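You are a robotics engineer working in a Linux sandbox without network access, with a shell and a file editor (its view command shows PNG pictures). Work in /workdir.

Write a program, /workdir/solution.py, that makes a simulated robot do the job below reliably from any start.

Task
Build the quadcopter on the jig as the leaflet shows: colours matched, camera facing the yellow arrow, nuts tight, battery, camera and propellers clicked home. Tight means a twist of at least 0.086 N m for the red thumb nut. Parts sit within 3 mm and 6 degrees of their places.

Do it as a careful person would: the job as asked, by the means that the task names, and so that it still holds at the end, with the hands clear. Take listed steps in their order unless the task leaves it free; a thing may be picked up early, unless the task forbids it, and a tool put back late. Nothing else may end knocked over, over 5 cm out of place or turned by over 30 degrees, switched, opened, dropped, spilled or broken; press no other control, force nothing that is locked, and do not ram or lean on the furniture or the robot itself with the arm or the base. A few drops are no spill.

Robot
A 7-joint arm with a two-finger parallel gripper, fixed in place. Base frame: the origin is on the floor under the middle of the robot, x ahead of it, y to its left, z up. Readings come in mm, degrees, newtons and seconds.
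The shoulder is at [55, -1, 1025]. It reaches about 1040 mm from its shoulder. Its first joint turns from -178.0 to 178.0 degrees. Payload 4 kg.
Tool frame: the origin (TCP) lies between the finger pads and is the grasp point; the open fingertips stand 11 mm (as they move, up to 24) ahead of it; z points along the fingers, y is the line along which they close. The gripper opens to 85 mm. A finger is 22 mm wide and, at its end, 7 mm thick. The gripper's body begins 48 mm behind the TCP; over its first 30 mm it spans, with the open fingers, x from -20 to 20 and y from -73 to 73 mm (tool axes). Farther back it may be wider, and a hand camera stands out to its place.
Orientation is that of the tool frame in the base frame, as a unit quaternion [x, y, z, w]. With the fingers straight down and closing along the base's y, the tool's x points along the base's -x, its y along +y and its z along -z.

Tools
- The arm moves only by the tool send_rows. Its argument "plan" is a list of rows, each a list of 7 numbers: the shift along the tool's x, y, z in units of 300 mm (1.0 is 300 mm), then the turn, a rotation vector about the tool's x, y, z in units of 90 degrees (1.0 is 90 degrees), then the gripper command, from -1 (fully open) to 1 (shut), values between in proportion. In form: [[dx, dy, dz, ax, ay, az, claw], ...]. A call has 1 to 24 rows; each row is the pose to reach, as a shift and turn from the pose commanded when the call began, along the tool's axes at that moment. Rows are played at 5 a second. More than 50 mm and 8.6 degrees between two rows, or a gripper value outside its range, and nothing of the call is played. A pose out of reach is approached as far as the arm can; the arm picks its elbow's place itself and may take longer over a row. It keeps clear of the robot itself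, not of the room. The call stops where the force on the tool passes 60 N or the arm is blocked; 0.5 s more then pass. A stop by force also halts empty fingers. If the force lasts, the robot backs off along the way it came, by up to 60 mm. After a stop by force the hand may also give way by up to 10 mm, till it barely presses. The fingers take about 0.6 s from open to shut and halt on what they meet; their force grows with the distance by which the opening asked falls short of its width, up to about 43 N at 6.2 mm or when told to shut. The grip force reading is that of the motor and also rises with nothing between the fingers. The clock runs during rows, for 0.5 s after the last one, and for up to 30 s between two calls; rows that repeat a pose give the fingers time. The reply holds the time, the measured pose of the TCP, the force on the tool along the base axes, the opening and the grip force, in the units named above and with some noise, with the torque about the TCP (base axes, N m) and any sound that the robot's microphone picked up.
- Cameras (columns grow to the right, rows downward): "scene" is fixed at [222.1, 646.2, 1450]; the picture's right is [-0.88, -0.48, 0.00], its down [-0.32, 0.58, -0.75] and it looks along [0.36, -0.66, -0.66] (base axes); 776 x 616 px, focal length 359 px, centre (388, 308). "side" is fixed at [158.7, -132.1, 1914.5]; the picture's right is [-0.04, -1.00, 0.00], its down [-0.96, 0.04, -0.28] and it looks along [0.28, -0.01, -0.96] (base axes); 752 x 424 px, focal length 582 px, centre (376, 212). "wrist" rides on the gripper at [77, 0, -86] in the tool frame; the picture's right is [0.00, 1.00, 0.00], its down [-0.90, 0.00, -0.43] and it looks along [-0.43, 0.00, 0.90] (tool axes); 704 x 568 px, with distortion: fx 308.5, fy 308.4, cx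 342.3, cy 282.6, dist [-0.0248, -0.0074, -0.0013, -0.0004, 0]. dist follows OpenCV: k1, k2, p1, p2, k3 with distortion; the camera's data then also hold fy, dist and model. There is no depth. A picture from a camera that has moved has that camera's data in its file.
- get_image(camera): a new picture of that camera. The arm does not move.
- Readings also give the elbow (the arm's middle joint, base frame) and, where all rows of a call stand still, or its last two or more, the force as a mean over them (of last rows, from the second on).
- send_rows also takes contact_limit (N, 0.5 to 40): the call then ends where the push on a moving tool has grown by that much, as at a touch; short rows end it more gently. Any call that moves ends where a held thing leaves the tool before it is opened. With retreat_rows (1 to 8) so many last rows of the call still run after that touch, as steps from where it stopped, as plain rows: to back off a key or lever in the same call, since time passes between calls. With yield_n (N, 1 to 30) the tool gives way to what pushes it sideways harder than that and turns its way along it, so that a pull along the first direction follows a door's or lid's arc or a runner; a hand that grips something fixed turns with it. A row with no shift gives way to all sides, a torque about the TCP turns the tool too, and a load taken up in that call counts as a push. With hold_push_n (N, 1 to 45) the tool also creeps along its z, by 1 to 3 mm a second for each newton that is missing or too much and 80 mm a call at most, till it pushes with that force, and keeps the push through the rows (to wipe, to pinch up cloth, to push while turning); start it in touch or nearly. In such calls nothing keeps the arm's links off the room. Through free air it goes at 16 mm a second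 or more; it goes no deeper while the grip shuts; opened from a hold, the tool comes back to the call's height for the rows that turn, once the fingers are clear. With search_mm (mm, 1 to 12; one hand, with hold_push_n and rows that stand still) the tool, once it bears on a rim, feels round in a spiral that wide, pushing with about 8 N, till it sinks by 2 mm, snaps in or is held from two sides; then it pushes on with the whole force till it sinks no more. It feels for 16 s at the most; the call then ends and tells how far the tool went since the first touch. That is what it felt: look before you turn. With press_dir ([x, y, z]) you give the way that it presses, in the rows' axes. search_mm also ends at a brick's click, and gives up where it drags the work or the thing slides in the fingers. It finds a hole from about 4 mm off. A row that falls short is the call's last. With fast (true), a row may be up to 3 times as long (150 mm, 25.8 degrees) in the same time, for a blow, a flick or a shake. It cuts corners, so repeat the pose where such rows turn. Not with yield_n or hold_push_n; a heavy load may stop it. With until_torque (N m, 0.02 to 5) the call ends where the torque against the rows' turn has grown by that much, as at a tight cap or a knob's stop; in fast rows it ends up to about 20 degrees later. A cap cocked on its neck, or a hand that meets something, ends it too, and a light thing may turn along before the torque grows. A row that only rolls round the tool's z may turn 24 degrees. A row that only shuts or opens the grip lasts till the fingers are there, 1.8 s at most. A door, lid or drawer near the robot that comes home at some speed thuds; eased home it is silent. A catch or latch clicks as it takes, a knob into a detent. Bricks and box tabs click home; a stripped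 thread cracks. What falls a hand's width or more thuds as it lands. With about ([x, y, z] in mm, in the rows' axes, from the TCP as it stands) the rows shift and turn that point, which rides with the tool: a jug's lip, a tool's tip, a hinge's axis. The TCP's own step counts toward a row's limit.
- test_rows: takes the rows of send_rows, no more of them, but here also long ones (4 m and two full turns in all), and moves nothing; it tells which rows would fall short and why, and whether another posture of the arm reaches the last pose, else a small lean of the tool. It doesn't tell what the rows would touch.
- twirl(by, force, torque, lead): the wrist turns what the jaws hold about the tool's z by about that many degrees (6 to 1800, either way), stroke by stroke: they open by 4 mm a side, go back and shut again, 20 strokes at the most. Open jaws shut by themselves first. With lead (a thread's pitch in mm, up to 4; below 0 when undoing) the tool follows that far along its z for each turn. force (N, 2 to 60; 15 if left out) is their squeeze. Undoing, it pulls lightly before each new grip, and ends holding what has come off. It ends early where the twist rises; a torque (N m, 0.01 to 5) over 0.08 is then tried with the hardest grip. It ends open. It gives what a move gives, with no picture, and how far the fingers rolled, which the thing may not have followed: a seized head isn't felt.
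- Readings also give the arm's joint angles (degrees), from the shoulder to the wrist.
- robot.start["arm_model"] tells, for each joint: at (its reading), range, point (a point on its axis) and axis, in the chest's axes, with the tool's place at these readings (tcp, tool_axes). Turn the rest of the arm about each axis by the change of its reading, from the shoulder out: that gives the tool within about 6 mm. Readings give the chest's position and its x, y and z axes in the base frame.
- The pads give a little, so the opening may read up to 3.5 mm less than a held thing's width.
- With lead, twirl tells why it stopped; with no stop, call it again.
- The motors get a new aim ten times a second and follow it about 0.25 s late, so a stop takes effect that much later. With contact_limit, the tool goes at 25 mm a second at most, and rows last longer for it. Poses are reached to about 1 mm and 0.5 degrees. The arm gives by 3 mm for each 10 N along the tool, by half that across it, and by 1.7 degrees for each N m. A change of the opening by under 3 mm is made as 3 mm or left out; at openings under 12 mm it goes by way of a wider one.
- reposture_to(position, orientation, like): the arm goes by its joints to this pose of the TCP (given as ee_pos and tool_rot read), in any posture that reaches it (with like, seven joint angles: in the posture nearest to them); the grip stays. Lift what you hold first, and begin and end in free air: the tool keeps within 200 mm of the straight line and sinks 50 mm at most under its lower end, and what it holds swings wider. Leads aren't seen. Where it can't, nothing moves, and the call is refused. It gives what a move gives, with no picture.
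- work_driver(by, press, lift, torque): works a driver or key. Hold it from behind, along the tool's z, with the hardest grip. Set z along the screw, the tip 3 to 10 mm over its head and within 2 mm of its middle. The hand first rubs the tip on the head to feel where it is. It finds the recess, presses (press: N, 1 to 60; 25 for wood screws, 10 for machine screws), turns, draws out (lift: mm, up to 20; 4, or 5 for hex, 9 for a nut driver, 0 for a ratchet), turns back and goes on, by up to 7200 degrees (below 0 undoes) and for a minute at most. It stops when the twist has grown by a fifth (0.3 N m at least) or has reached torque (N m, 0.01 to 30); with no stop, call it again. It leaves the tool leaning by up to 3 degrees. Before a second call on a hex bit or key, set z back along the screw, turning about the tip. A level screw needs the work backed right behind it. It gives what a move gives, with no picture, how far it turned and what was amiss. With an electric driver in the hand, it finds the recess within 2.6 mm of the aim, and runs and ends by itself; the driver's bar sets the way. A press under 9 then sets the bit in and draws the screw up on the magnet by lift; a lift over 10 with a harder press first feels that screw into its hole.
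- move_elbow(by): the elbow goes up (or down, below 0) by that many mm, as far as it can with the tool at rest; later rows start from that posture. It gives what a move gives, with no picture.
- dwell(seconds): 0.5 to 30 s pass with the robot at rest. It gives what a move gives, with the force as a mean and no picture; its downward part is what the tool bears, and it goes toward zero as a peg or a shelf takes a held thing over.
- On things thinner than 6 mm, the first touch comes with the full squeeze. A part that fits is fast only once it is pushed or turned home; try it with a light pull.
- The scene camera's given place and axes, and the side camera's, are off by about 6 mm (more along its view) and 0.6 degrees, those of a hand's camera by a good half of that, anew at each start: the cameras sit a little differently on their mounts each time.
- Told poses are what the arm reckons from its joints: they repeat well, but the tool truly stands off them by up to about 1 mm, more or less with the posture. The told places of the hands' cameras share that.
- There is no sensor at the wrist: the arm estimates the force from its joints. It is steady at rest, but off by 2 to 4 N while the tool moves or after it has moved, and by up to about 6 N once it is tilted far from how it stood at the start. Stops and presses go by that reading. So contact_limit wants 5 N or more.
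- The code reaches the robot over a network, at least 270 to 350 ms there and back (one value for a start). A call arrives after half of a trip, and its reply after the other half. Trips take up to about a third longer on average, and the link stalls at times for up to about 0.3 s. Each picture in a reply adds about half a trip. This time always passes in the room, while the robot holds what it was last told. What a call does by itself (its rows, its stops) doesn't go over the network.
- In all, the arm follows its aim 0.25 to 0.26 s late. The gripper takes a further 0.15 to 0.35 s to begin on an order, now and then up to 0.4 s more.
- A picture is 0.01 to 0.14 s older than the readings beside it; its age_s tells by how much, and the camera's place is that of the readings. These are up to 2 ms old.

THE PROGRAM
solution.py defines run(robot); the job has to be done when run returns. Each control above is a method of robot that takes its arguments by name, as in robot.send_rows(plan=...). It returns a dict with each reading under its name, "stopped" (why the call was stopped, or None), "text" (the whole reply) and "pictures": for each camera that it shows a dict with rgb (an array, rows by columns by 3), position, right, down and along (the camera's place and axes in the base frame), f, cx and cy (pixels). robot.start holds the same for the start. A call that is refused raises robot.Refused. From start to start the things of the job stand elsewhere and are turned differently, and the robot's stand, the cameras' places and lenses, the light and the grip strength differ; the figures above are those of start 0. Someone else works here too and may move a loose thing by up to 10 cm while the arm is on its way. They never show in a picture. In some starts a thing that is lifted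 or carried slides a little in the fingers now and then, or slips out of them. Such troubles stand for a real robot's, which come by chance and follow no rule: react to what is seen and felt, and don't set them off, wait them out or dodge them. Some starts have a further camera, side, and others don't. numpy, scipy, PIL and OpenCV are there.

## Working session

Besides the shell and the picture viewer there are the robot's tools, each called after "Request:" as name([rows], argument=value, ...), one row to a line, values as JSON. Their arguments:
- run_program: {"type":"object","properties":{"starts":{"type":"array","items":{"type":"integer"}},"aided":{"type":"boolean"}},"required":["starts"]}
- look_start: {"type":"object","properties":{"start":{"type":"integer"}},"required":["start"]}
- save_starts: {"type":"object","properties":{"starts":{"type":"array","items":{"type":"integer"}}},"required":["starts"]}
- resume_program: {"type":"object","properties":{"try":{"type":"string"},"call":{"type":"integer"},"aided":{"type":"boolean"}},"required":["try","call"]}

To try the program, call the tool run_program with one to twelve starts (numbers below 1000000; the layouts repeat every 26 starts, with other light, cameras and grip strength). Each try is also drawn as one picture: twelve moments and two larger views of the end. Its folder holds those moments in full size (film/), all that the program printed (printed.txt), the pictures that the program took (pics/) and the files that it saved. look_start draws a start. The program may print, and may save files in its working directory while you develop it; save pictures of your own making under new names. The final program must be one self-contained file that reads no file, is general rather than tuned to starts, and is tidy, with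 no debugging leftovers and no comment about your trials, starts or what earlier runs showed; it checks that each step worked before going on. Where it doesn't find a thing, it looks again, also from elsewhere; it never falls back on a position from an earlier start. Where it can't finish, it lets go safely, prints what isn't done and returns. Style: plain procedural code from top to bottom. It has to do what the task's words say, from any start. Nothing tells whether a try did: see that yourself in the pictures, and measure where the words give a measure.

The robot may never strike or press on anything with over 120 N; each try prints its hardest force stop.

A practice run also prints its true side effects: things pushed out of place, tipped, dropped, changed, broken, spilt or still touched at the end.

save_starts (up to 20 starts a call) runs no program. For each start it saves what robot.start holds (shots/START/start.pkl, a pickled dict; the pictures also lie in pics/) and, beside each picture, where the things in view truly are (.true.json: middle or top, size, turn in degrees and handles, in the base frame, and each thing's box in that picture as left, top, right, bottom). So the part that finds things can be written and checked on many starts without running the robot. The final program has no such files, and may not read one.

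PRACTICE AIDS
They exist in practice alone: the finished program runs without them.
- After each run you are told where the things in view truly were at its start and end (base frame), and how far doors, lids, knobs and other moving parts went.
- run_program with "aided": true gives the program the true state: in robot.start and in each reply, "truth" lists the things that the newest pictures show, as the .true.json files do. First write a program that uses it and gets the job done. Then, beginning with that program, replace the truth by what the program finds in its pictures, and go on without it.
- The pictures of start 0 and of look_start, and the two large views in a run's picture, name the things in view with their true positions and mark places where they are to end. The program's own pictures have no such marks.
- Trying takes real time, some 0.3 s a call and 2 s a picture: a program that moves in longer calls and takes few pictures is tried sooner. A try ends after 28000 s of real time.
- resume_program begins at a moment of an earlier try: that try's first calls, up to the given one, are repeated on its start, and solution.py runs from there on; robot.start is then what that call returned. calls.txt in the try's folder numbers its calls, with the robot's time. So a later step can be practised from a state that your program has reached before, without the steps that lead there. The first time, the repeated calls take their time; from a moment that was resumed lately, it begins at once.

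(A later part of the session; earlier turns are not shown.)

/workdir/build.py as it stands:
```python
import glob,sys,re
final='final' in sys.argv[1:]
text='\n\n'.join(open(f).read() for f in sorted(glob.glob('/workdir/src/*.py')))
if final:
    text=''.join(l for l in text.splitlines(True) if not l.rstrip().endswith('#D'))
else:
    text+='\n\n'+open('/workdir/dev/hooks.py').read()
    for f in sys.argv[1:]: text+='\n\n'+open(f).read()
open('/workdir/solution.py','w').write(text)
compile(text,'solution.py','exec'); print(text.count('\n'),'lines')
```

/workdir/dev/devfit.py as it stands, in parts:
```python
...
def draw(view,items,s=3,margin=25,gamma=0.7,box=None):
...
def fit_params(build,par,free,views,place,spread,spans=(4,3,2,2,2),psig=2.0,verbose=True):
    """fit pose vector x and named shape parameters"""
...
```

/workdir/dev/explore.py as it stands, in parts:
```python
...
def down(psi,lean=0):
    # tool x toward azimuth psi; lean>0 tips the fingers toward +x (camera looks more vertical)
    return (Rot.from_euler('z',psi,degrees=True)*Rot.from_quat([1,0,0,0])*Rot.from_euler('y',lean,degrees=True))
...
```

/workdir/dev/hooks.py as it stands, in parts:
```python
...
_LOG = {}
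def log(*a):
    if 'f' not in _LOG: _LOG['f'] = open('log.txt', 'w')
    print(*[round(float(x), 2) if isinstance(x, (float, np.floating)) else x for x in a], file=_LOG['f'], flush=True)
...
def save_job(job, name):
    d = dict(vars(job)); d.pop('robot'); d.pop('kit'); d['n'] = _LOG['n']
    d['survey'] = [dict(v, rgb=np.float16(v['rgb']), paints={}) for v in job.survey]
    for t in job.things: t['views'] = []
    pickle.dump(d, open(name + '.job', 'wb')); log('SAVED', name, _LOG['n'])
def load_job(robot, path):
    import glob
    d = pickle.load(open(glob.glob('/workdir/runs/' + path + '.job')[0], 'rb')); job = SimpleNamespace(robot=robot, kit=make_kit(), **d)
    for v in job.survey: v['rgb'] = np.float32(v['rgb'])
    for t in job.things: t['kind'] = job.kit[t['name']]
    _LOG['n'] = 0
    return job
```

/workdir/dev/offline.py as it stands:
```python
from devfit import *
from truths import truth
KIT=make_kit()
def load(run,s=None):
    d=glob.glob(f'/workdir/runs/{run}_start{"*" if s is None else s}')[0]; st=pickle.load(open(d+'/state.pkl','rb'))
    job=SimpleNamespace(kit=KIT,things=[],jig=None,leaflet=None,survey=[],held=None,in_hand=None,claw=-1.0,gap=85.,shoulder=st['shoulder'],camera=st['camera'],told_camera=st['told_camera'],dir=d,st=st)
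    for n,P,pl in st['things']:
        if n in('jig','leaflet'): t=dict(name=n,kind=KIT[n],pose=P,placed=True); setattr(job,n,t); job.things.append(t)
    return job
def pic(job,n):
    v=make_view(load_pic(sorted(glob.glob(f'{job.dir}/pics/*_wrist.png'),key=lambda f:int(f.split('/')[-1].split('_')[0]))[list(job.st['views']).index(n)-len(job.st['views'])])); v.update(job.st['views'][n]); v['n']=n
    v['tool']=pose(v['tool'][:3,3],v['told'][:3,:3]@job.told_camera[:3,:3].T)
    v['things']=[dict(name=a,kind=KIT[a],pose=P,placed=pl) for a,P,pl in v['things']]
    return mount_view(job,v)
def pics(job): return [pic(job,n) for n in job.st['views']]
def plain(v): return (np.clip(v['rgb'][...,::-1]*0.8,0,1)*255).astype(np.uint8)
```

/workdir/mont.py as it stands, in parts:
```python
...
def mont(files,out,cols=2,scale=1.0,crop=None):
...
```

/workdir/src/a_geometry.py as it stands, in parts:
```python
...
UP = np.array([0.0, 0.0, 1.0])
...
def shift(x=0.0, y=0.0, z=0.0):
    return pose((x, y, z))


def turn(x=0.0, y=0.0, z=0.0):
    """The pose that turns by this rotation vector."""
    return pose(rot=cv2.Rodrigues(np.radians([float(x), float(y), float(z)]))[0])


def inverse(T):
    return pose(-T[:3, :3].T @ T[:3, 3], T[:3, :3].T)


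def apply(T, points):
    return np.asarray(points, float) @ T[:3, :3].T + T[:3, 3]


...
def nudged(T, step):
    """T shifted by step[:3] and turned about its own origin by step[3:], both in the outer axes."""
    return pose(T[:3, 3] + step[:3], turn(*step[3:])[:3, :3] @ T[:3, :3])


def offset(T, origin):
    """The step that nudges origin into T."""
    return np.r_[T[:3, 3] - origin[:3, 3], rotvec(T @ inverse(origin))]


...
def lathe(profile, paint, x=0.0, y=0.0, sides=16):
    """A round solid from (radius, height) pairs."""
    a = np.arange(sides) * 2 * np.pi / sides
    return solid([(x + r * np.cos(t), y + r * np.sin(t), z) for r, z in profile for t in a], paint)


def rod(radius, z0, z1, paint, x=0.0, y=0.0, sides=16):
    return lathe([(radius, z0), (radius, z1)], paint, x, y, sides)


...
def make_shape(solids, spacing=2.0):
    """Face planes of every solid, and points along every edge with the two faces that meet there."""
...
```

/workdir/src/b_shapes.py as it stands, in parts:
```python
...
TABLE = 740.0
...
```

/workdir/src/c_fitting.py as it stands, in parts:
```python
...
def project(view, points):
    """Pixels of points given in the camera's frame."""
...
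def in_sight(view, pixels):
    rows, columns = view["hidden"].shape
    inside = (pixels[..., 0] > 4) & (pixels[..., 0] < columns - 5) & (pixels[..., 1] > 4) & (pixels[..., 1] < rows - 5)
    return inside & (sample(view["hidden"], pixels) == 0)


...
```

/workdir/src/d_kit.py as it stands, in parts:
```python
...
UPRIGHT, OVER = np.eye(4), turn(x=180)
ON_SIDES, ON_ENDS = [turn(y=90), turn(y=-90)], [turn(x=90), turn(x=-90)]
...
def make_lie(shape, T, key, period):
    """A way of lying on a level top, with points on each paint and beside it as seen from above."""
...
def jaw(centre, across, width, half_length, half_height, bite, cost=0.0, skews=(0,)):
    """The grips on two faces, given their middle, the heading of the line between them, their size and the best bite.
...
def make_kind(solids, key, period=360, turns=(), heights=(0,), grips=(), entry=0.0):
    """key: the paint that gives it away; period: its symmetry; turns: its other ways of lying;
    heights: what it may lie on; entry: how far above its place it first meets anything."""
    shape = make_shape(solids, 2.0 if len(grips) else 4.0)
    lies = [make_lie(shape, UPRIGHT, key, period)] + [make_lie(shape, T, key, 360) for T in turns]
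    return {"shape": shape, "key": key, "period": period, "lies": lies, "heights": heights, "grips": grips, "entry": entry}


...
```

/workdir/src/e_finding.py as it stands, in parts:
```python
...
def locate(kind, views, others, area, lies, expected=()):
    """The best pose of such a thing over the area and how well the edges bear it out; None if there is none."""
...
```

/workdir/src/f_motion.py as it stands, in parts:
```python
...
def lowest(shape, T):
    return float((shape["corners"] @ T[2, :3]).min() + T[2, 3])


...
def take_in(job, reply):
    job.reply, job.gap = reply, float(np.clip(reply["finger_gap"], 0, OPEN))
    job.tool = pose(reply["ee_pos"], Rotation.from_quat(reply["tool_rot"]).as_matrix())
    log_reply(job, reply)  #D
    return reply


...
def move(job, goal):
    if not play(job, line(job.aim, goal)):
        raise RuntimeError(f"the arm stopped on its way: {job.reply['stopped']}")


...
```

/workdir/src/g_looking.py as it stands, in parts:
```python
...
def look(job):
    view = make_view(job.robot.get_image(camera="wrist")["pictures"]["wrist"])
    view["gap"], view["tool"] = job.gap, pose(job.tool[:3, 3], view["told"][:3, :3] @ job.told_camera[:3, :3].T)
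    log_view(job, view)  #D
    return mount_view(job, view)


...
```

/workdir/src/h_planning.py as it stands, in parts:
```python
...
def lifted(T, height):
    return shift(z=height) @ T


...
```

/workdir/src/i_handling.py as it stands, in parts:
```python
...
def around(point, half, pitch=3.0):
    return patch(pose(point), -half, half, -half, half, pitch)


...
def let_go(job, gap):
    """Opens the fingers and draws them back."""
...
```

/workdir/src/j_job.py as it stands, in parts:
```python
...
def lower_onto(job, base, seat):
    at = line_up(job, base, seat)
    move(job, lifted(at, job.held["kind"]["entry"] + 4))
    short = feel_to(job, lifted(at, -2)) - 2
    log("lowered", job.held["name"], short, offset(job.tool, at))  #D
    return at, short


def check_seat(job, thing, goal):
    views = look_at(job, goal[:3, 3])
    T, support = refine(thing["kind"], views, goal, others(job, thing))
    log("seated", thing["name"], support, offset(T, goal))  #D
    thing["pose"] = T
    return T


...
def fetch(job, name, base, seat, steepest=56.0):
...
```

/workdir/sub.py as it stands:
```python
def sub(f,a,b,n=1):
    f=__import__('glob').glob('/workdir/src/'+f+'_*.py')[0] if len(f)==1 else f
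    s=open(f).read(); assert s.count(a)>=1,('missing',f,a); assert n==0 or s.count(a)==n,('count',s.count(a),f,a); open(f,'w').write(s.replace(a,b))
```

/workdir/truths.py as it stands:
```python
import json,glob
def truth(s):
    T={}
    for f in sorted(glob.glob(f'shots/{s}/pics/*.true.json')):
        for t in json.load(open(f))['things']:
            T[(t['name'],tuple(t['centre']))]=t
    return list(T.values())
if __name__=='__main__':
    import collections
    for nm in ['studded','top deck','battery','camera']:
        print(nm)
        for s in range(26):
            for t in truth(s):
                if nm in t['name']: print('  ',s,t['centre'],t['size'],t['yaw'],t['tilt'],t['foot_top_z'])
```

View /workdir/view/a.png

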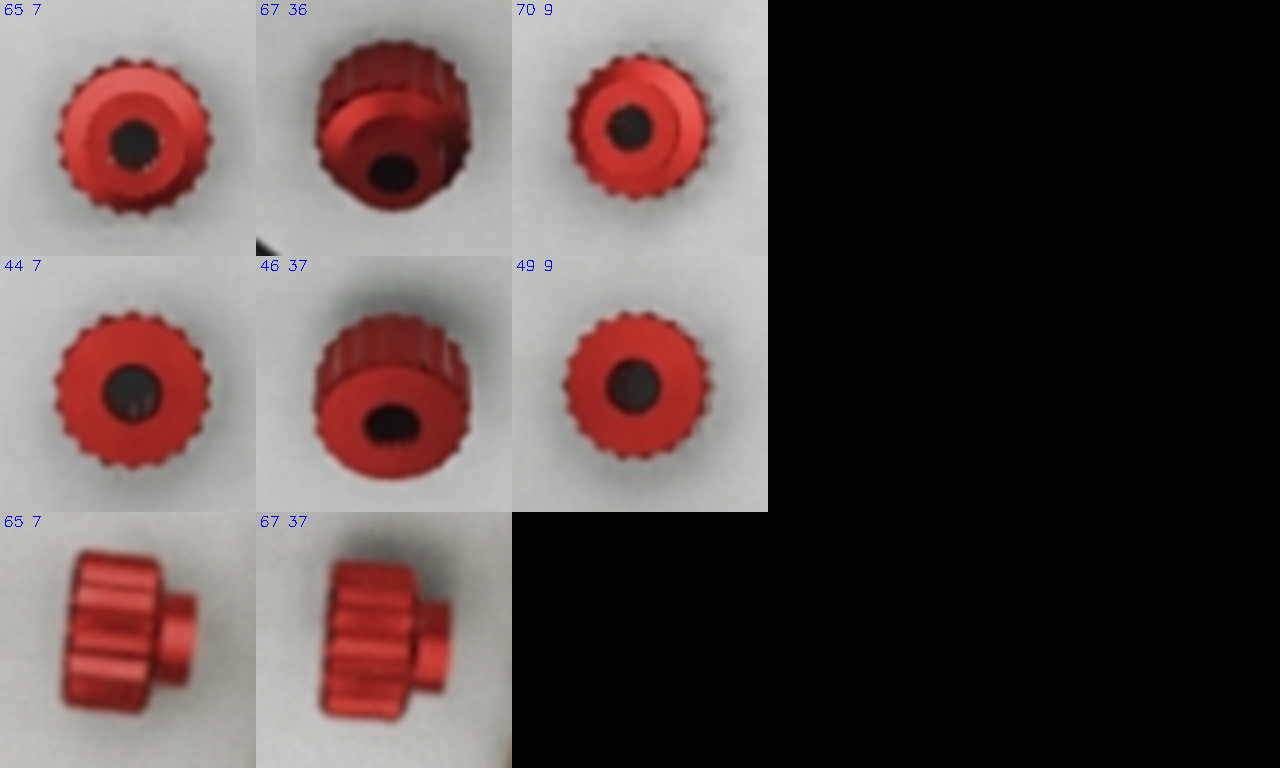

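```bash
cd /workdir && cat > /tmp/a.py <<'E'
import sys; sys.path.insert(0,'/workdir/dev')
from offline import *
def build(R=8.75,z0=-2.8,rc=5.2,zc=-3.8,ht=3.2,hb=2.6,R2=8):
    return [rod(rc,-7,zc+0.01,'red'),lathe([(rc,zc),(R2,z0),],'red',sides=20),rod(R,z0,7,'red',sides=20),rod(ht,6,7.05,'dark',sides=12),rod(hb,-7.05,-6,'dark',sides=12)]
par=dict(R=8.75,z0=-2.8,rc=5.2,zc=-3.8,ht=3.2,hb=2.6,R2=8)
views=[];idx=[];Ps=[]
for s,P,R in ((15,(288.7,245.2,747),turn(x=180)),(15,(397,114.6,747),np.eye(4)),(15,(716.3,320.4,747),np.eye(4)),(24,(281,514,747),np.eye(4)),(24,(438,430,748),None)):
    job=load('011',s); V_=pics(job)
    vs=[v for v in V_[17:] if in_sight(v,project(v,apply(inverse(v['pose']),[P])))[0] and np.linalg.norm(v['pose'][:3,3]-P)<190]
    kind=make_kind(build(),'red',1,[OVER,ON_SIDES[0]],(0,9),[1])
    T,sup=locate(kind,vs,[],around(np.array(P),12,2.),kind['lies']); print(s,P,sup,T[:3,3],T[:3,2])
    for lie in kind['lies']:
        T2,sup=locate(kind,vs,[],around(np.array(P),12,2.),[lie]); print('    ',sup,T2 is not None and (T2[:3,3],T2[:3,2]))
    views+=vs; idx+=[len(Ps)]*len(vs); Ps.append(T)
place=lambda x,k: inverse(views[k]['pose'])@nudged(Ps[idx[k]],x[6*idx[k]:6*idx[k]+6])
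x,par=fit_params(build,par,['R','z0','rc','ht','hb'],views,place,[2,2,2,.5,.5,3]*len(Ps))
print(x.reshape(-1,6))
sh=make_shape(build(**par))
mont([cv2.resize(draw(v,[(sh,place(x,k))],256,8),(256,256)) for k,v in enumerate(views)],'view/a.png',5)
E
python /tmp/a.py
```

```text
15 (288.7, 245.2, 747) 0.851063829787234 [288.85 245.16 746.73] [-0.01 -0.04 -1.  ]
     0.674074074074074 (array([288.77, 245.12, 742.34]), array([0., 0., 1.]))
     0.851063829787234 (array([288.85, 245.16, 746.73]), array([-0.01, -0.04, -1.  ]))
     0.5586206896551724 (array([288.19, 245.65, 745.17]), array([ 0.83, -0.56,  0.  ]))
15 (397, 114.6, 747) 0.7482517482517482 [396.88 114.75 749.89] [-0.03 -0.05 -1.  ]
     0.8759124087591241 (array([396.73, 114.53, 745.78]), array([0.04, 0.04, 1.  ]))
     0.7482517482517482 (array([396.88, 114.75, 749.89]), array([-0.03, -0.05, -1.  ]))
     0.40397350993377484 (array([398.24, 114.44, 748.11]), array([-0.96,  0.28,  0.  ]))
15 (716.3, 320.4, 747) 0.7525773195876289 [717.02 320.75 750.49] [-0. -0. -1.]
     0.9222222222222223 (array([717.03, 320.76, 746.36]), array([0., 0., 1.]))
     0.7422680412371134 (array([716.95, 320.74, 750.61]), array([ 0., -0., -1.]))
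     0.5 (array([715.71, 321.82, 749.05]), array([ 0.65, -0.76,  0.  ]))
24 (281, 514, 747) 0.5755395683453237 [281.36 514.58 750.38] [ 0. -0. -1.]
     0.6058394160583942 (array([281.39, 514.69, 746.28]), array([-0.,  0.,  1.]))
     0.5755395683453237 (array([281.36, 514.58, 750.38]), array([ 0., -0., -1.]))
     0.3670886075949367 (array([281.43, 513.89, 749.49]), array([-0.2 ,  0.98, -0.03]))
24 (438, 430, 748) 0.8877551020408163 [438.58 429.71 748.66] [-0.69  0.72 -0.  ]
     0.25274725274725274 (array([440.34, 429.23, 746.55]), array([-0., -0.,  1.]))
     0.35789473684210527 (array([437.79, 430.97, 749.86]), array([-0.01, -0.03, -1.  ]))
     0.8877551020408163 (array([438.58, 429.71, 748.66]), array([-0.69,  0.72, -0.  ]))
support 0.77 rms 0.45 R=8.62(0.03) z0=-1.98(0.16) rc=5.14(0.14) ht=3.06(1.77) hb=2.82(0.09)
[[ 0.11  0.14  0.49 -0.03  0.05 -0.14]
 [ 0.11  0.11  0.91 -0.09  0.11  0.13]
 [ 0.09  0.06  0.26 -0.06  0.02 -0.14]
 [ 0.09  0.26  0.88 -0.16 -0.   -0.26]
 [ 0.12 -0.    0.22 -0.2  -0.19 -0.02]]
```

```bash
cd /workdir && python - <<'E'
from sub import sub
sub('e','''        if support * (score + 0.3) > best[0]:
            best = (support * (score + 0.3), T, support)''','''        afloat = np.abs(lowest(kind["shape"], T) - TABLE - np.array(kind["heights"])).min()
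        merit = support * min(score + 0.3, 0.75) * (1 - min(0.015 * afloat ** 2, 0.15))
        if merit > best[0]:
            best = (merit, T, support)''')
E
python /tmp/a.py | grep -v '^    '
```

```text
15 (288.7, 245.2, 747) 0.8714285714285714 [288.9  245.15 746.83] [-0.01 -0.04 -1.  ]
15 (397, 114.6, 747) 0.7482517482517482 [396.88 114.75 749.89] [-0.03 -0.05 -1.  ]
15 (716.3, 320.4, 747) 0.7525773195876289 [716.82 320.67 750.69] [-0. -0. -1.]
24 (281, 514, 747) 0.5755395683453237 [281.36 514.58 750.38] [ 0. -0. -1.]
24 (438, 430, 748) 0.8877551020408163 [438.58 429.71 748.66] [-0.69  0.72 -0.  ]
support 0.77 rms 0.45 R=8.61(0.03) z0=-1.97(0.17) rc=5.15(0.14) ht=3.03(1.76) hb=2.81(0.09)
[[ 0.13  0.17  0.45  0.03  0.02 -0.01]
 [ 0.12  0.12  0.97 -0.08  0.12  0.12]
 [ 0.19  0.05  0.18 -0.08  0.07 -1.23]
 [ 0.1   0.27  0.91 -0.16  0.01 -0.23]
 [ 0.12 -0.01  0.24 -0.2  -0.19 -0.01]]
```

```bash
cd /workdir && python - <<'E'
from sub import sub
sub('e','''    found = []
    for lie in lies:
        marks''','''    best = []
    for lie in lies:
        marks''')
sub('e','''        found += [(score, T @ lie["pose"], lie) for score, T in zip(scores, poses) if score > 0.2]
    best = []
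    for score, T, lie in sorted(found, key=lambda f: -f[0]):
        if not any(lie is old and np.linalg.norm((T - U)[:3, 3]) < 4 + kind["shape"]["radius"] / 5 and T[:3, 1] @ U[:3, 1] > 0.95
                   for _, U, old in best):
            best.append((score, T, lie))
            if len(best) == count:
                break
    return best''','''        distinct = []
        for score, T in zip(scores, poses):
            if score < 0.2 or len(distinct) == count:
                break
            if not any(np.linalg.norm((T - U)[:3, 3]) < 4 + kind["shape"]["radius"] / 5 and T[:3, 1] @ U[:3, 1] > 0.95
                       for _, U in distinct):
                distinct.append((score, T))
        best += [(score, T @ lie["pose"]) for score, T in distinct]
    return sorted(best, key=lambda guess: -guess[0])''')
sub('e','"""The likeliest poses with the key paint over the area (points on the table), best first."""','"""So many likely poses for each way of lying, with the key paint over the area (points on the table), best first."""')
sub('e','area, 4 + 2 * len(lies))]','area, 6 if len(lies) == 1 else 3)]')
sub('d','[make_lie(shape, T, key, 360) for T in turns]','[make_lie(shape, T, key, period if T is OVER else 360) for T in turns]')
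E
python /tmp/a.py | grep -v '^    '
```

```text
15 (288.7, 245.2, 747) 0.8368794326241135 [288.83 245.14 746.78] [-0.01 -0.05 -1.  ]
15 (397, 114.6, 747) 0.8759124087591241 [396.73 114.53 745.78] [0.04 0.04 1.  ]
15 (716.3, 320.4, 747) 0.9222222222222223 [717.04 320.76 746.37] [0. 0. 1.]
24 (281, 514, 747) 0.6058394160583942 [281.39 514.69 746.28] [-0.  0.  1.]
24 (438, 430, 748) 0.8877551020408163 [438.58 429.71 748.66] [-0.69  0.72 -0.  ]
support 0.82 rms 0.43 R=8.66(0.03) z0=-0.97(0.25) rc=5.15(0.17) ht=3.36(0.07) hb=2.69(0.13)
[[ 0.13  0.12  0.55  0.02  0.02 -0.07]
 [ 0.04  0.07 -0.09 -0.05  0.04 -0.31]
 [-0.07 -0.04 -0.81 -0.09  0.05  0.29]
 [ 0.02  0.05  0.19 -0.1   0.02 -0.4 ]
 [ 0.13 -0.    0.24 -0.22 -0.2  -0.05]]
```

```bash
cd /workdir && python - <<'E'
from sub import sub
sub('b','''    return [rod(5.5, -7, -3.5, "red"), rod(8.75, -3.5, 7, "red", sides=20)]''','''    return [rod(5.1, -7, -2, "red"), rod(8.7, -2.3, 7, "red", sides=20),
            rod(3.3, 6, 7.05, "dark", sides=12), rod(2.7, -7.05, -6, "dark", sides=12)]''')
sub('d','jaw((0, 0, 1.75), a, 17.5, 0, 5.2, 8)','jaw((0, 0, 2.3), a, 17.4, 0, 4.7, 8)')
E
cat > dev/r_nut.py <<'E'
def run(robot):
    job = load_job(robot,'009_start0/deck')
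    take_in(job, robot.dwell(seconds=0.5)); job.aim=job.tool
    deck=[t for t in job.things if t['name']=='deck'][0]; plate=[t for t in job.things if t['name']=='plate'][0]
    thing,seat=fetch(job,'nut',deck,turn(z=135)@shift(42.43,0,10),1)
    at,short=lower_onto(job,deck,seat)
    look(job)
    save_job(job,'nut')
    r=take_in(job,robot.twirl(by=360,force=15,torque=0.1,lead=0.8)); log(r['text']); job.aim=job.tool
    look(job)
    r=take_in(job,robot.twirl(by=360,force=15,torque=0.1,lead=0.8)); log(r['text']); job.aim=job.tool
    look(job)
E
python build.py dev/r_nut.py
```

```text
1376 lines
```

Request:
resume_program(try="009_start0", call=202)

```text
start 0: the program ran to its end; ended at 448 s after 24 calls; force stops 0; side effects: none; picture: runs/012_start0/film.png
truly, at the start (base frame, mm): studded bottom plate middle [504.0, -300.0, 765.0], turned 10.0 degrees; green motor arm middle [379.0, 98.0, 758.0], turned -169.0 degrees; orange motor arm middle [617.0, 4.0, 758.0], turned 127.0 degrees; green motor arm middle [310.0, -139.0, 758.0], turned -77.0 degrees; orange motor arm middle [461.0, 365.0, 758.0], turned -81.0 degrees; top deck middle [616.0, -322.0, 758.0], turned 0.0 degrees; red thumb nut middle [625.0, 170.0, 747.0], turned -16.0 degrees; red thumb nut middle [411.0, -57.0, 756.0], turned 11.0 degrees; red thumb nut middle [355.0, 332.0, 747.0], turned 62.0 degrees; red thumb nut middle [350.0, 5.0, 747.0], turned -108.0 degrees; blue flight battery middle [618.0, -187.0, 753.0], turned -4.0 degrees; white nose camera middle [506.0, 124.0, 750.0], turned 160.0 degrees; green two-blade propeller middle [479.0, -596.0, 764.0], turned -49.0 degrees; orange two-blade propeller middle [525.0, -561.0, 764.0], turned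 -56.0 degrees; green two-blade propeller middle [617.0, -490.0, 764.0], turned -51.0 degrees; orange two-blade propeller middle [571.0, -526.0, 764.0], turned -58.0 degrees
truly, at the end (base frame, mm): studded bottom plate middle [460.0, -145.0, 770.0], turned 89.0 degrees; green motor arm middle [513.0, -199.0, 781.0], turned -45.0 degrees; orange motor arm middle [407.0, -198.0, 781.0], turned -134.0 degrees; green motor arm middle [406.0, -92.0, 781.0], turned 135.0 degrees; orange motor arm middle [514.0, -92.0, 781.0], turned 45.0 degrees; top deck middle [459.0, -146.0, 774.0], turned -90.0 degrees; red thumb nut middle [625.0, 170.0, 747.0], turned -16.0 degrees; red thumb nut middle [429.0, -175.0, 781.0], turned -67.0 degrees; red thumb nut middle [355.0, 332.0, 747.0], turned 62.0 degrees; red thumb nut middle [350.0, 5.0, 747.0], turned -108.0 degrees; blue flight battery middle [618.0, -187.0, 753.0], turned -4.0 degrees; white nose camera middle [506.0, 124.0, 750.0], turned 160.0 degrees; green two-blade propeller middle [479.0, -596.0, 764.0], turned -49.0 degrees; orange two-blade propeller middle [525.0, -561.0, 764.0], turned -56.0 degrees; green two-blade propeller middle [617.0, -490.0, 764.0], turned -51.0 degrees; orange two-blade propeller middle [571.0, -526.0, 764.0], turned -58.0 degrees
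```

```bash
cd /workdir && cat runs/012_start0/log.txt | cut -c1-700 | tail -n +8; cat > /tmp/a.py <<'E'
import sys; sys.path.insert(0,'/workdir/dev')
from offline import *
job=load('012',0); V_=pics(job)
mont([plain(v)[150:450,190:500] for v in V_[-4:]],'view/a.png',4,1.1)
E
python /tmp/a.py
```

```text
plan nut 2.16 1490 ((0, 0, 2.3), 0.5, 0.0, 0.8580201406230408)
   . 7 travel<pick_up 373.5 [410.7, -57.0, 818.0] F [-0.7, 1.1, -0.8] gap 85.2 0.1 q [-7, 28, 4, 122, -4, 31, 28]  
   pic 8
hover nut 0.91 [ 0.03 -0.17  0.25 -0.    0.    0.33] [ 0.01 -0.08 -0.   -0.   -0.    0.02]
   . 9 set_gap<pick_up<take 375.9 [410.9, -57.0, 818.3] F [-0.6, 1.2, -0.8] gap 22.8 0.0 q [-7, 28, 4, 122, -4, 31, 28]  {'mean force': [-0.75, 1.22, -0.83]}
   . 10 move<pick_up 376.9 [410.9, -57.0, 816.1] F [-1.2, 1.3, -1.4] gap 22.8 0.1 q [-7, 28, 4, 122, -4, 30, 28]  
   . 11 feel_to<pick_up 379.7 [411.0, -57.2, 778.5] F [-1.1, -0.5, -0.4] gap 22.8 0.0 q [-7, 33, 3, 123, -4, 23, 29]  
   . 12 set_gap<pick_up<take 381.1 [411.0, -57.1, 778.6] F [-1.1, -0.4, -0.5] gap 18.0 43.1 q [-7, 33, 3, 123, -4, 23, 29]  {'mean force': [-1.16, -0.44, -0.42]}
grip nut 0.2 18.0 17.4 [ 0.21 -0.17  0.3   0.11  0.02  0.15]
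   . 13 feel_to<pick_up 382.7 [411.1, -56.7, 792.7] F [-0.3, 0.1, -0.4] gap 18.0 42.6 q [-7, 31, 3, 123, -4, 26, 29]  
   . 14 move<pick_up 383.7 [410.7, -56.7, 808.5] F [0.1, 0.9, -0.4] gap 18.0 42.9 q [-7, 29, 3, 122, -4, 29, 28]  
   . 15 travel<line_up 387.2 [431.6, -174.1, 823.1] F [-0.7, 0.6, -0.1] gap 18.0 43.5 q [-6, 33, 26, 112, -20, 40, -15]  
   . 16 travel<line_up<lower_onto 388.6 [431.6, -174.3, 823.0] F [-0.5, 0.5, -0.4] gap 18.0 42.6 q [-14, 32, 15, 111, -11, 38, -24]  {'out of reach, approached as far as the arm can': 'row 1'}
   pic 17
in hand nut 1.0 [-0.05  0.03 -0.    0.    0.   -0.  ]
in hand nut 1.0 [-0.93  0.02  1.08  0.01  1.69 -0.  ]
base deck 0.3 [-0.07  0.26  0.01  0.    0.   -0.  ]
   . 18 move<lower_onto 390.2 [431.9, -174.7, 814.6] F [-1.0, 0.0, 0.0] gap 18.0 42.9 q [-14, 33, 14, 112, -12, 37, -24]  
   . 19 feel_to<lower_onto 391.9 [430.8, -174.6, 805.1] F [-1.0, 1.2, 0.6] gap 18.0 42.6 q [-15, 34, 14, 112, -12, 35, -23] stopped in row 4: the force on the tool changed by as much as was asked; the commanded pose now lies on the row's line, as far along as the tool got {'stopped in row 4': "the force on the tool changed by as much as was asked; the commanded pose now lies on the row's line, as far along as the tool got"}
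lowered nut 3.82 [-0.73 -0.31  3.82 -0.19 -0.1  -0.16]
   pic 20
SAVED nut 20
   . 21 run<<module><_run_code 415.3 [430.1, -172.5, 805.8] F [-0.2, 0.5, -0.3] gap 27.6 0.1 q [14, 48, 62, 113, -53, 54, -165]  {'mean force': [-0.27, 0.16, -0.42], 'fingers rolled': 360.0, 'strokes': 3}
clock: 415.3
ee_pos: [430.1, -172.5, 805.8]
tool_rot: [0.499, 0.867, -0.003, -0.005]
contact_force: [-0.2, 0.5, -0.3]
mean force: [-0.27, 0.16, -0.42]
moment: [0.18, 0.0, -0.05]
finger_gap: 27.6
gripper_force: 0.1
joint angles: [14.5, 47.8, 62.0, 113.3, -52.9, 54.2, -164.7]
elbow: [367.1, 70.9, 1303.1]
chest position: [0.1, 0.0, 1024.8]
chest axes: [[1.0, 0.0, 0.0], [0.0, 1.0, 0.0], [0.0, 0.0, 1.0]]
fingers rolled: 360.0
strokes: 3
   pic 22
   . 23 run<<module><_run_code 447.1 [429.2, -174.0, 806.6] F [-1.2, 0.4, -1.1] gap 27.6 0.0 q [14, 48, 62, 113, -53, 55, -164]  {'mean force': [-1.27, 0.37, -1.35], 'fingers rolled': 360.0, 'strokes': 3}
clock: 447.1
ee_pos: [429.2, -174.0, 806.6]
tool_rot: [0.5, 0.866, -0.002, -0.004]
contact_force: [-1.2, 0.4, -1.1]
mean force: [-1.27, 0.37, -1.35]
moment: [0.08, -0.02, -0.22]
finger_gap: 27.6
gripper_force: 0.0
joint angles: [14.5, 47.9, 62.4, 113.4, -53.3, 54.7, -164.2]
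elbow: [367.9, 70.1, 1303.1]
chest position: [0.1, 0.0, 1024.8]
chest axes: [[1.0, 0.0, 0.0], [0.0, 1.0, 0.0], [0.0, 0.0, 1.0]]
fingers rolled: 360.0
strokes: 3
   pic 24
```

View /workdir/view/a.png

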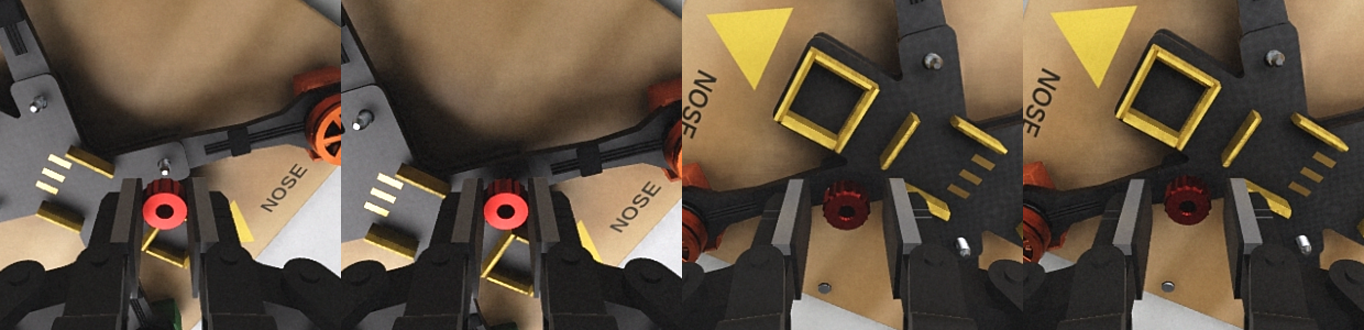

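```bash
cd /workdir && cat > dev/r_nut2.py <<'E'
def tr(job,name,near):
    r=job.robot.get_image(camera='wrist'); _LOG['n']+=1
    T=r['truth']; T=T['things'] if isinstance(T,dict) and 'things' in T else T
    if 'shown' not in _LOG: _LOG['shown']=1; log(str(T)[:600])
    for t in T:
        if name in t['name'] and np.linalg.norm(np.array(t['centre'])-near)<20: log('TRUE',t['centre'],t['yaw'],t['tilt'])
def run(robot):
    job = load_job(robot,'012_start0/nut')
    take_in(job, robot.dwell(seconds=0.5)); job.aim=job.tool
    near=np.array([430,-175,780])
    tr(job,'nut',near)
    for i in range(3):
        r=take_in(job,robot.twirl(by=1080,force=15,torque=0.1,lead=0.8)); job.aim=job.tool; log(r['moment'])
        tr(job,'nut',near)
E
python build.py dev/r_nut2.py
```

```text
1378 lines
```

Request:
resume_program(try="012_start0", call=222, aided=true)

```text
start 0: the program ran to its end; ended at 569 s after 8 calls; force stops 0; side effects: none; picture: runs/013_start0/film.png
truly, at the start (base frame, mm): studded bottom plate middle [504.0, -300.0, 765.0], turned 10.0 degrees; green motor arm middle [379.0, 98.0, 758.0], turned -169.0 degrees; orange motor arm middle [617.0, 4.0, 758.0], turned 127.0 degrees; green motor arm middle [310.0, -139.0, 758.0], turned -77.0 degrees; orange motor arm middle [461.0, 365.0, 758.0], turned -81.0 degrees; top deck middle [616.0, -322.0, 758.0], turned 0.0 degrees; red thumb nut middle [625.0, 170.0, 747.0], turned -16.0 degrees; red thumb nut middle [411.0, -57.0, 756.0], turned 11.0 degrees; red thumb nut middle [355.0, 332.0, 747.0], turned 62.0 degrees; red thumb nut middle [350.0, 5.0, 747.0], turned -108.0 degrees; blue flight battery middle [618.0, -187.0, 753.0], turned -4.0 degrees; white nose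 camera middle [506.0, 124.0, 750.0], turned 160.0 degrees; green two-blade propeller middle [479.0, -596.0, 764.0], turned -49.0 degrees; orange two-blade propeller middle [525.0, -561.0, 764.0], turned -56.0 degrees; green two-blade propeller middle [617.0, -490.0, 764.0], turned -51.0 degrees; orange two-blade propeller middle [571.0, -526.0, 764.0], turned -58.0 degrees
truly, at the end (base frame, mm): studded bottom plate middle [459.0, -145.0, 770.0], turned 89.0 degrees; green motor arm middle [513.0, -199.0, 781.0], turned -44.0 degrees; orange motor arm middle [406.0, -199.0, 781.0], turned -134.0 degrees; green motor arm middle [406.0, -92.0, 781.0], turned 135.0 degrees; orange motor arm middle [514.0, -92.0, 781.0], turned 45.0 degrees; top deck middle [460.0, -145.0, 774.0], turned -90.0 degrees; red thumb nut middle [625.0, 170.0, 747.0], turned -16.0 degrees; red thumb nut middle [429.0, -175.0, 778.0], turned -82.0 degrees; red thumb nut middle [355.0, 332.0, 747.0], turned 62.0 degrees; red thumb nut middle [350.0, 5.0, 747.0], turned -108.0 degrees; blue flight battery middle [618.0, -187.0, 753.0], turned -4.0 degrees; white nose camera middle [506.0, 124.0, 750.0], turned 160.0 degrees; green two-blade propeller middle [479.0, -596.0, 764.0], turned -49.0 degrees; orange two-blade propeller middle [525.0, -561.0, 764.0], turned -56.0 degrees; green two-blade propeller middle [617.0, -490.0, 764.0], turned -51.0 degrees; orange two-blade propeller middle [571.0, -526.0, 764.0], turned -58.0 degrees
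```

```bash
cd /workdir && cat runs/013_start0/log.txt | cut -c1-700
```

```text
   . 1 run<<module><_run_code 394.8 [431.2, -174.7, 805.0] F [-1.1, 1.1, -0.1] gap 16.8 42.3 q [-15, 34, 14, 112, -12, 35, -23]  {'mean force': [-1.14, 1.15, -0.14]}
[{'name': 'studded bottom plate', 'centre': [461.0, -145.0, 770.0], 'size': [89.0, 140.0, 20.0], 'yaw': 91.0, 'tilt': 0, 'foot_top_z': [760.0, 780.0]}, {'name': 'green motor arm', 'centre': [514.0, -199.0, 781.0], 'size': [123.0, 28.0, 36.0], 'yaw': -45.0, 'tilt': 0, 'foot_top_z': [763.0, 799.0]}, {'name': 'orange motor arm', 'centre': [407.0, -199.0, 781.0], 'size': [123.0, 28.0, 36.0], 'yaw': -135.0, 'tilt': 0, 'foot_top_z': [763.0, 799.0]}, {'name': 'green motor arm', 'centre': [407.0, -92.0, 781.0], 'size': [123.0, 28.0, 36.0], 'yaw': 135.0, 'tilt': 0, 'foot_top_z': [763.0, 799.0]}, {'name
TRUE [431.0, -175.0, 783.0] -80.0 0
   . 3 run<<module><_run_code 457.2 [429.7, -173.7, 804.5] F [-0.7, 0.5, -0.6] gap 25.6 0.1 q [14, 48, 62, 114, -54, 54, -163]  {'mean force': [-0.43, 0.22, -0.77], 'fingers rolled': 900.0, 'strokes': 6}
[0.12, 0.04, 0.04]
TRUE [430.0, -174.0, 781.0] 98.0 0
   . 5 run<<module><_run_code 528.4 [429.6, -174.4, 803.3] F [-0.3, 0.0, -0.8] gap 25.6 0.0 q [14, 48, 62, 114, -55, 54, -162]  {'mean force': [-0.21, -0.12, -0.6], 'fingers rolled': 900.0, 'strokes': 6}
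[0.16, -0.06, -0.02]
TRUE [430.0, -175.0, 779.0] -83.0 0
   . 7 run<<module><_run_code 568.8 [429.8, -174.7, 803.1] F [-0.6, -0.7, -0.5] gap 25.6 0.1 q [8, 42, 51, 114, -47, 46, -123] the twist at the wrist rose to the torque asked for {'mean force': [-0.45, -0.82, -0.28], 'fingers rolled': 333.0, 'strokes': 4}
[0.15, 0.09, -0.09]
TRUE [429.0, -175.0, 778.0] -82.0 0
```

```bash
cd /workdir && cat > dev/r_nut3.py <<'E'
def tr(job,name,near):
    r=job.robot.get_image(camera='wrist'); _LOG['n']+=1
    for t in r['truth']:
        if name in t['name'] and np.linalg.norm(np.array(t['centre'])-near)<20: log('TRUE',t['centre'],t['yaw'],t['tilt'])
def run(robot):
    job = load_job(robot,'012_start0/nut')
    take_in(job, robot.dwell(seconds=0.5)); job.aim=job.tool
    near=np.array([430,-175,780])
    tr(job,'nut',near)
    for tq in (0.1,0.13,0.16,0.2,0.25,0.3,0.4,0.6):
        r=take_in(job,robot.twirl(by=120,force=15,torque=tq,lead=0.8)); job.aim=job.tool; log(tq,r['moment'])
        tr(job,'nut',near)
E
python build.py dev/r_nut3.py
```

```text
1376 lines
```

Request:
resume_program(try="013_start0", call=230, aided=true)

```text
start 0: the program ran to its end; ended at 689 s after 18 calls; force stops 0; side effects: none; picture: runs/014_start0/film.png
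truly, at the start (base frame, mm): studded bottom plate middle [504.0, -300.0, 765.0], turned 10.0 degrees; green motor arm middle [379.0, 98.0, 758.0], turned -169.0 degrees; orange motor arm middle [617.0, 4.0, 758.0], turned 127.0 degrees; green motor arm middle [310.0, -139.0, 758.0], turned -77.0 degrees; orange motor arm middle [461.0, 365.0, 758.0], turned -81.0 degrees; top deck middle [616.0, -322.0, 758.0], turned 0.0 degrees; red thumb nut middle [625.0, 170.0, 747.0], turned -16.0 degrees; red thumb nut middle [411.0, -57.0, 756.0], turned 11.0 degrees; red thumb nut middle [355.0, 332.0, 747.0], turned 62.0 degrees; red thumb nut middle [350.0, 5.0, 747.0], turned -108.0 degrees; blue flight battery middle [618.0, -187.0, 753.0], turned -4.0 degrees; white nose camera middle [506.0, 124.0, 750.0], turned 160.0 degrees; green two-blade propeller middle [479.0, -596.0, 764.0], turned -49.0 degrees; orange two-blade propeller middle [525.0, -561.0, 764.0], turned -56.0 degrees; green two-blade propeller middle [617.0, -490.0, 764.0], turned -51.0 degrees; orange two-blade propeller middle [571.0, -526.0, 764.0], turned -58.0 degrees
truly, at the end (base frame, mm): studded bottom plate middle [460.0, -145.0, 770.0], turned 89.0 degrees; green motor arm middle [513.0, -199.0, 781.0], turned -44.0 degrees; orange motor arm middle [406.0, -199.0, 781.0], turned -134.0 degrees; green motor arm middle [406.0, -92.0, 781.0], turned 135.0 degrees; orange motor arm middle [514.0, -92.0, 781.0], turned 45.0 degrees; top deck middle [460.0, -145.0, 774.0], turned -90.0 degrees; red thumb nut middle [625.0, 170.0, 747.0], turned -16.0 degrees; red thumb nut middle [429.0, -175.0, 778.0], turned -139.0 degrees; red thumb nut middle [355.0, 332.0, 747.0], turned 62.0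 degrees; red thumb nut middle [350.0, 5.0, 747.0], turned -108.0 degrees; blue flight battery middle [618.0, -187.0, 753.0], turned -4.0 degrees; white nose camera middle [506.0, 124.0, 750.0], turned 160.0 degrees; green two-blade propeller middle [479.0, -596.0, 764.0], turned -49.0 degrees; orange two-blade propeller middle [525.0, -561.0, 764.0], turned -56.0 degrees; green two-blade propeller middle [617.0, -490.0, 764.0], turned -51.0 degrees; orange two-blade propeller middle [571.0, -526.0, 764.0], turned -58.0 degrees
```

```bash
cd /workdir && cat runs/014_start0/log.txt | cut -c1-400
```

```text
   . 1 run<<module><_run_code 571.7 [430.0, -174.5, 803.2] F [-0.6, -0.7, -0.3] gap 25.6 0.1 q [8, 42, 51, 114, -47, 46, -123]  {'mean force': [-0.44, -0.72, -0.34]}
TRUE [429.0, -175.0, 778.0] -82.0 0
   . 3 run<<module><_run_code 583.6 [430.1, -174.6, 803.3] F [0.3, 0.5, -0.7] gap 25.6 0.1 q [9, 43, 52, 114, -48, 47, -125] the twist at the wrist rose to the torque asked for {'mean force': [0.46, 0.45, -0.72], 'fingers rolled': 2.0, 'strokes': 2}
0.1 [0.16, 0.13, 0.04]
TRUE [429.0, -175.0, 778.0] -85.0 0
   . 5 run<<module><_run_code 595.8 [430.0, -174.7, 803.2] F [0.3, 1.2, -0.7] gap 25.6 0.1 q [10, 44, 54, 114, -49, 48, -133] the twist at the wrist rose to the torque asked for {'mean force': [0.43, 1.26, -0.68], 'fingers rolled': 2.0, 'strokes': 2}
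0.13 [-0.2, 0.15, -0.01]
TRUE [429.0, -175.0, 778.0] -93.0 0
   . 7 run<<module><_run_code 607.9 [429.9, -174.7, 803.5] F [0.1, 0.7, -0.3] gap 25.6 0.0 q [12, 45, 56, 114, -51, 49, -142] the twist at the wrist rose to the torque asked for {'mean force': [0.06, 0.4, -0.48], 'fingers rolled': 2.0, 'strokes': 2}
0.16 [0.02, 0.12, 0.02]
TRUE [429.0, -175.0, 778.0] -103.0 0
   . 9 run<<module><_run_code 625.7 [430.1, -175.0, 803.7] F [0.1, 0.0, -0.7] gap 25.6 0.1 q [12, 45, 58, 114, -52, 50, -147] the twist at the wrist rose to the torque asked for {'mean force': [0.17, 0.21, -0.77], 'fingers rolled': 2.0, 'strokes': 2}
0.2 [0.16, 0.15, 0.02]
TRUE [429.0, -175.0, 778.0] -110.0 0
   . 11 run<<module><_run_code 644.8 [430.1, -174.6, 803.6] F [-1.1, 0.3, -1.0] gap 25.6 0.1 q [7, 41, 48, 114, -45, 44, -114] the twist at the wrist rose to the torque asked for {'mean force': [-1.0, 0.53, -1.05], 'fingers rolled': 11.0, 'strokes': 2}
0.25 [0.13, -0.01, -0.05]
TRUE [429.0, -175.0, 778.0] -115.0 0
   . 13 run<<module><_run_code 657.3 [430.3, -174.6, 803.7] F [-0.9, 0.5, 0.2] gap 25.6 0.0 q [9, 42, 51, 114, -47, 46, -124] the twist at the wrist rose to the torque asked for {'mean force': [-0.99, 0.59, 0.19], 'fingers rolled': 2.0, 'strokes': 2}
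0.3 [0.18, 0.03, -0.25]
TRUE [429.0, -175.0, 778.0] -126.0 0
   . 15 run<<module><_run_code 669.5 [430.1, -174.8, 803.6] F [-1.2, -0.7, -1.0] gap 25.6 0.1 q [10, 43, 54, 114, -49, 48, -133] the twist at the wrist rose to the torque asked for {'mean force': [-1.24, -0.68, -1.02], 'fingers rolled': 1.0, 'strokes': 2}
0.4 [0.29, -0.02, 0.14]
TRUE [429.0, -175.0, 778.0] -136.0 0
   . 17 run<<module><_run_code 688.2 [429.6, -174.6, 804.3] F [-0.3, 0.8, 1.0] gap 25.6 0.0 q [10, 43, 54, 115, -49, 47, -133]  {'mean force': [-0.17, 0.88, 0.88], 'fingers rolled': 120.0, 'strokes': 2}
0.6 [0.16, 0.13, 0.13]
TRUE [429.0, -175.0, 778.0] -139.0 0
```

```bash
cd /workdir
cat > dev/r_bat.py <<'E'
def tr(job,name):
    r=job.robot.get_image(camera='wrist'); _LOG['n']+=1
    for t in r.get('truth',[]):
        if name in t['name'] and np.linalg.norm(np.array(t['centre'])-job.tool[:3,3])<70: log('TRUE',t['centre'],t['yaw'],t['tilt'])
def push(job,n,**k):
    d=(job.aim[:3,:3].T@-UP).tolist()
    r=take_in(job,job.robot.send_rows(plan=[[0,0,0,0,0,0,job.claw]]*10,hold_push_n=n,press_dir=d,**k)); job.aim=job.tool; log('push',n,r['moment'])
def run(robot):
    job = load_job(robot,'009_start0/deck')
    take_in(job, robot.dwell(seconds=0.5)); job.aim=job.tool
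    deck=[t for t in job.things if t['name']=='deck'][0]; plate=[t for t in job.things if t['name']=='plate'][0]
    arm=[t for t in job.things if t['name']=='green arm'][0]
    for name,base,seat in (('battery',deck,shift(0,-12,16.1)),('camera',deck,shift(0,55,17.4)),('green propeller',arm,shift(44,0,27.4))):
        thing,seat=fetch(job,name,base,seat)
        at,short=lower_onto(job,base,seat)
        tr(job,name.split()[-1])
        for n in (10,20,30,40):
            push(job,n); log(offset(job.tool,at)); tr(job,name.split()[-1])
            if 'click' in job.reply['text']: break
        move(job,lifted(job.aim,0.3*n))
        let_go(job,job.grip['open']); thing['placed']=True
        check_seat(job,thing,base['pose']@seat)
E
python build.py dev/r_bat.py
```

```text
1386 lines
```

Request:
resume_program(try="009_start0", call=202, aided=true)

```text
start 0: the program crashed; ended at 409 s after 29 calls; force stops 0; side effects: qb battery is still touched; picture: runs/015_start0/film.png
truly, at the start (base frame, mm): studded bottom plate middle [504.0, -300.0, 765.0], turned 10.0 degrees; green motor arm middle [379.0, 98.0, 758.0], turned -169.0 degrees; orange motor arm middle [617.0, 4.0, 758.0], turned 127.0 degrees; green motor arm middle [310.0, -139.0, 758.0], turned -77.0 degrees; orange motor arm middle [461.0, 365.0, 758.0], turned -81.0 degrees; top deck middle [616.0, -322.0, 758.0], turned 0.0 degrees; red thumb nut middle [625.0, 170.0, 747.0], turned -16.0 degrees; red thumb nut middle [411.0, -57.0, 756.0], turned 11.0 degrees; red thumb nut middle [355.0, 332.0, 747.0], turned 62.0 degrees; red thumb nut middle [350.0, 5.0, 747.0], turned -108.0 degrees; blue flight battery middle [618.0, -187.0, 753.0], turned -4.0 degrees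; white nose camera middle [506.0, 124.0, 750.0], turned 160.0 degrees; green two-blade propeller middle [479.0, -596.0, 764.0], turned -49.0 degrees; orange two-blade propeller middle [525.0, -561.0, 764.0], turned -56.0 degrees; green two-blade propeller middle [617.0, -490.0, 764.0], turned -51.0 degrees; orange two-blade propeller middle [571.0, -526.0, 764.0], turned -58.0 degrees
truly, at the end (base frame, mm): studded bottom plate middle [461.0, -145.0, 770.0], turned 90.0 degrees; green motor arm middle [514.0, -199.0, 781.0], turned -45.0 degrees; orange motor arm middle [408.0, -198.0, 781.0], turned -135.0 degrees; green motor arm middle [407.0, -92.0, 781.0], turned 135.0 degrees; orange motor arm middle [515.0, -91.0, 781.0], turned 45.0 degrees; top deck middle [462.0, -145.0, 774.0], turned -90.0 degrees; red thumb nut middle [625.0, 170.0, 747.0], turned -16.0 degrees; red thumb nut middle [411.0, -57.0, 756.0], turned 11.0 degrees; red thumb nut middle [355.0, 332.0, 747.0], turned 62.0 degrees; red thumb nut middle [350.0, 5.0, 747.0], turned -108.0 degrees; blue flight battery middle [474.0, -145.0, 785.0], turned 90.0 degrees; white nose camera middle [506.0, 124.0, 750.0], turned 160.0 degrees; green two-blade propeller middle [479.0, -596.0, 764.0], turned -49.0 degrees; orange two-blade propeller middle [525.0, -561.0, 764.0], turned -56.0 degrees; green two-blade propeller middle [617.0, -490.0, 764.0], turned -51.0 degrees; orange two-blade propeller middle [571.0, -526.0, 764.0], turned -58.0 degrees
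Traceback (most recent call last):
  File "solution.py", line 1384, in run
    move(job,lifted(job.aim,0.3*n))
    ~~~~^^^^^^^^^^^^^^^^^^^^^^^^^^^
  File "solution.py", line 797, in move
    raise RuntimeError(f"the arm stopped on its way: {job.reply['stopped']}")
RuntimeError: the arm stopped on its way: None
```

```bash
cd /workdir && grep -E -v '^   (pic|\. [0-9]+ (travel|set_gap<look|move<pick|set_gap<pick|feel_to<pick))' runs/015_start0/log.txt | cut -c1-330
```

```text
   . 1 run<<module><_run_code 364.8 [405.6, -181.4, 845.6] F [-1.2, 0.3, -0.8] gap 85.2 0.1 q [-23, 22, 8, 126, -15, 21, 24]  {'mean force': [-1.16, 0.32, -0.72]}
inspect battery 0.8 (array([-0.26, -0.77,  0.41, -1.15,  4.11, -0.17]), array([ 616.99, -186.66,  753.42]), 4.263424450266149)
plan battery 0.5 1498 ((0, 0, 0), 2.5, 4.263424450266149, 0.8580201406230408)
hover battery 0.85 [ 0.87  0.26 -0.07  1.14 -4.11  0.01] [ 0.13  0.05  0.03 -0.01  0.    0.03]
grip battery -0.58 30.0 29.4 [ 0.71 -0.15 -0.08  0.17 -0.01 -0.01]
in hand battery 0.5 [ 0.11 -0.    0.01 -0.    0.03 -0.  ]
in hand battery 0.7 [ 0.21  0.14 -0.17  0.05  1.22  0.22]
base deck 0.51 [-0.19 -0.06  0.    0.   -0.   -0.  ]
   . 18 move<lower_onto 392.5 [473.5, -143.5, 815.7] F [-0.7, 0.9, -2.7] gap 30.0 42.7 q [-24, 36, -8, 104, 8, 42, 12]  
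   . 19 feel_to<lower_onto 394.3 [474.0, -144.0, 806.2] F [-1.8, 0.7, -0.1] gap 30.0 43.3 q [-24, 37, -7, 105, 9, 40, 11] stopped in row 4: the force on the tool changed by as much as was asked; the commanded pose now lies on the row's line, as far along as the tool got {'stopped in row 4': "the force on the tool changed by as m
lowered battery 2.77 [ 0.55 -0.22  2.77 -0.02 -0.14 -0.01]
TRUE [474.0, -145.0, 786.0] 90.0 2
   . 21 push<run<<module> 397.6 [474.0, -144.1, 805.1] F [-4.1, 0.3, 9.7] gap 30.0 43.2 q [-24, 37, -8, 105, 8, 40, 12]  {'mean force': [-3.95, 0.58, 8.67], 'heard': 'snap'}
push 10 [0.34, -0.24, 0.12]
[ 0.55 -0.32  1.67  0.09 -0.37 -0.13]
TRUE [474.0, -145.0, 785.0] 90.0 1
   . 23 push<run<<module> 400.9 [473.9, -144.1, 804.9] F [-6.7, 1.5, 18.3] gap 30.0 43.0 q [-24, 37, -8, 105, 8, 40, 12]  {'mean force': [-6.58, 1.41, 18.24]}
push 20 [0.3, -0.26, 0.1]
[ 0.45 -0.32  1.47  0.09 -0.71 -0.13]
TRUE [474.0, -145.0, 785.0] 90.0 1
   . 25 push<run<<module> 404.1 [473.8, -144.1, 804.6] F [-9.2, 2.1, 28.7] gap 30.0 43.1 q [-24, 37, -7, 105, 8, 40, 11]  {'mean force': [-9.25, 2.17, 28.3]}
push 30 [0.3, -0.1, 0.07]
[ 0.35 -0.32  1.17  0.09 -0.6  -0.13]
TRUE [474.0, -145.0, 785.0] 90.0 0
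   . 27 push<run<<module> 407.6 [473.9, -144.2, 804.7] F [-11.6, 2.8, 38.9] gap 30.0 43.2 q [-24, 37, -7, 105, 9, 40, 11]  {'mean force': [-11.46, 2.74, 38.25]}
push 40 [0.27, 0.04, 0.02]
[ 0.45 -0.42  1.27 -0.02 -0.37 -0.13]
TRUE [474.0, -145.0, 785.0] 90.0 0
   . 29 move<run 409.1 [473.9, -144.2, 804.7] F [-4.6, 1.8, 16.0] gap 30.0 42.4 q [-24, 37, -7, 105, 8, 40, 11]  
```

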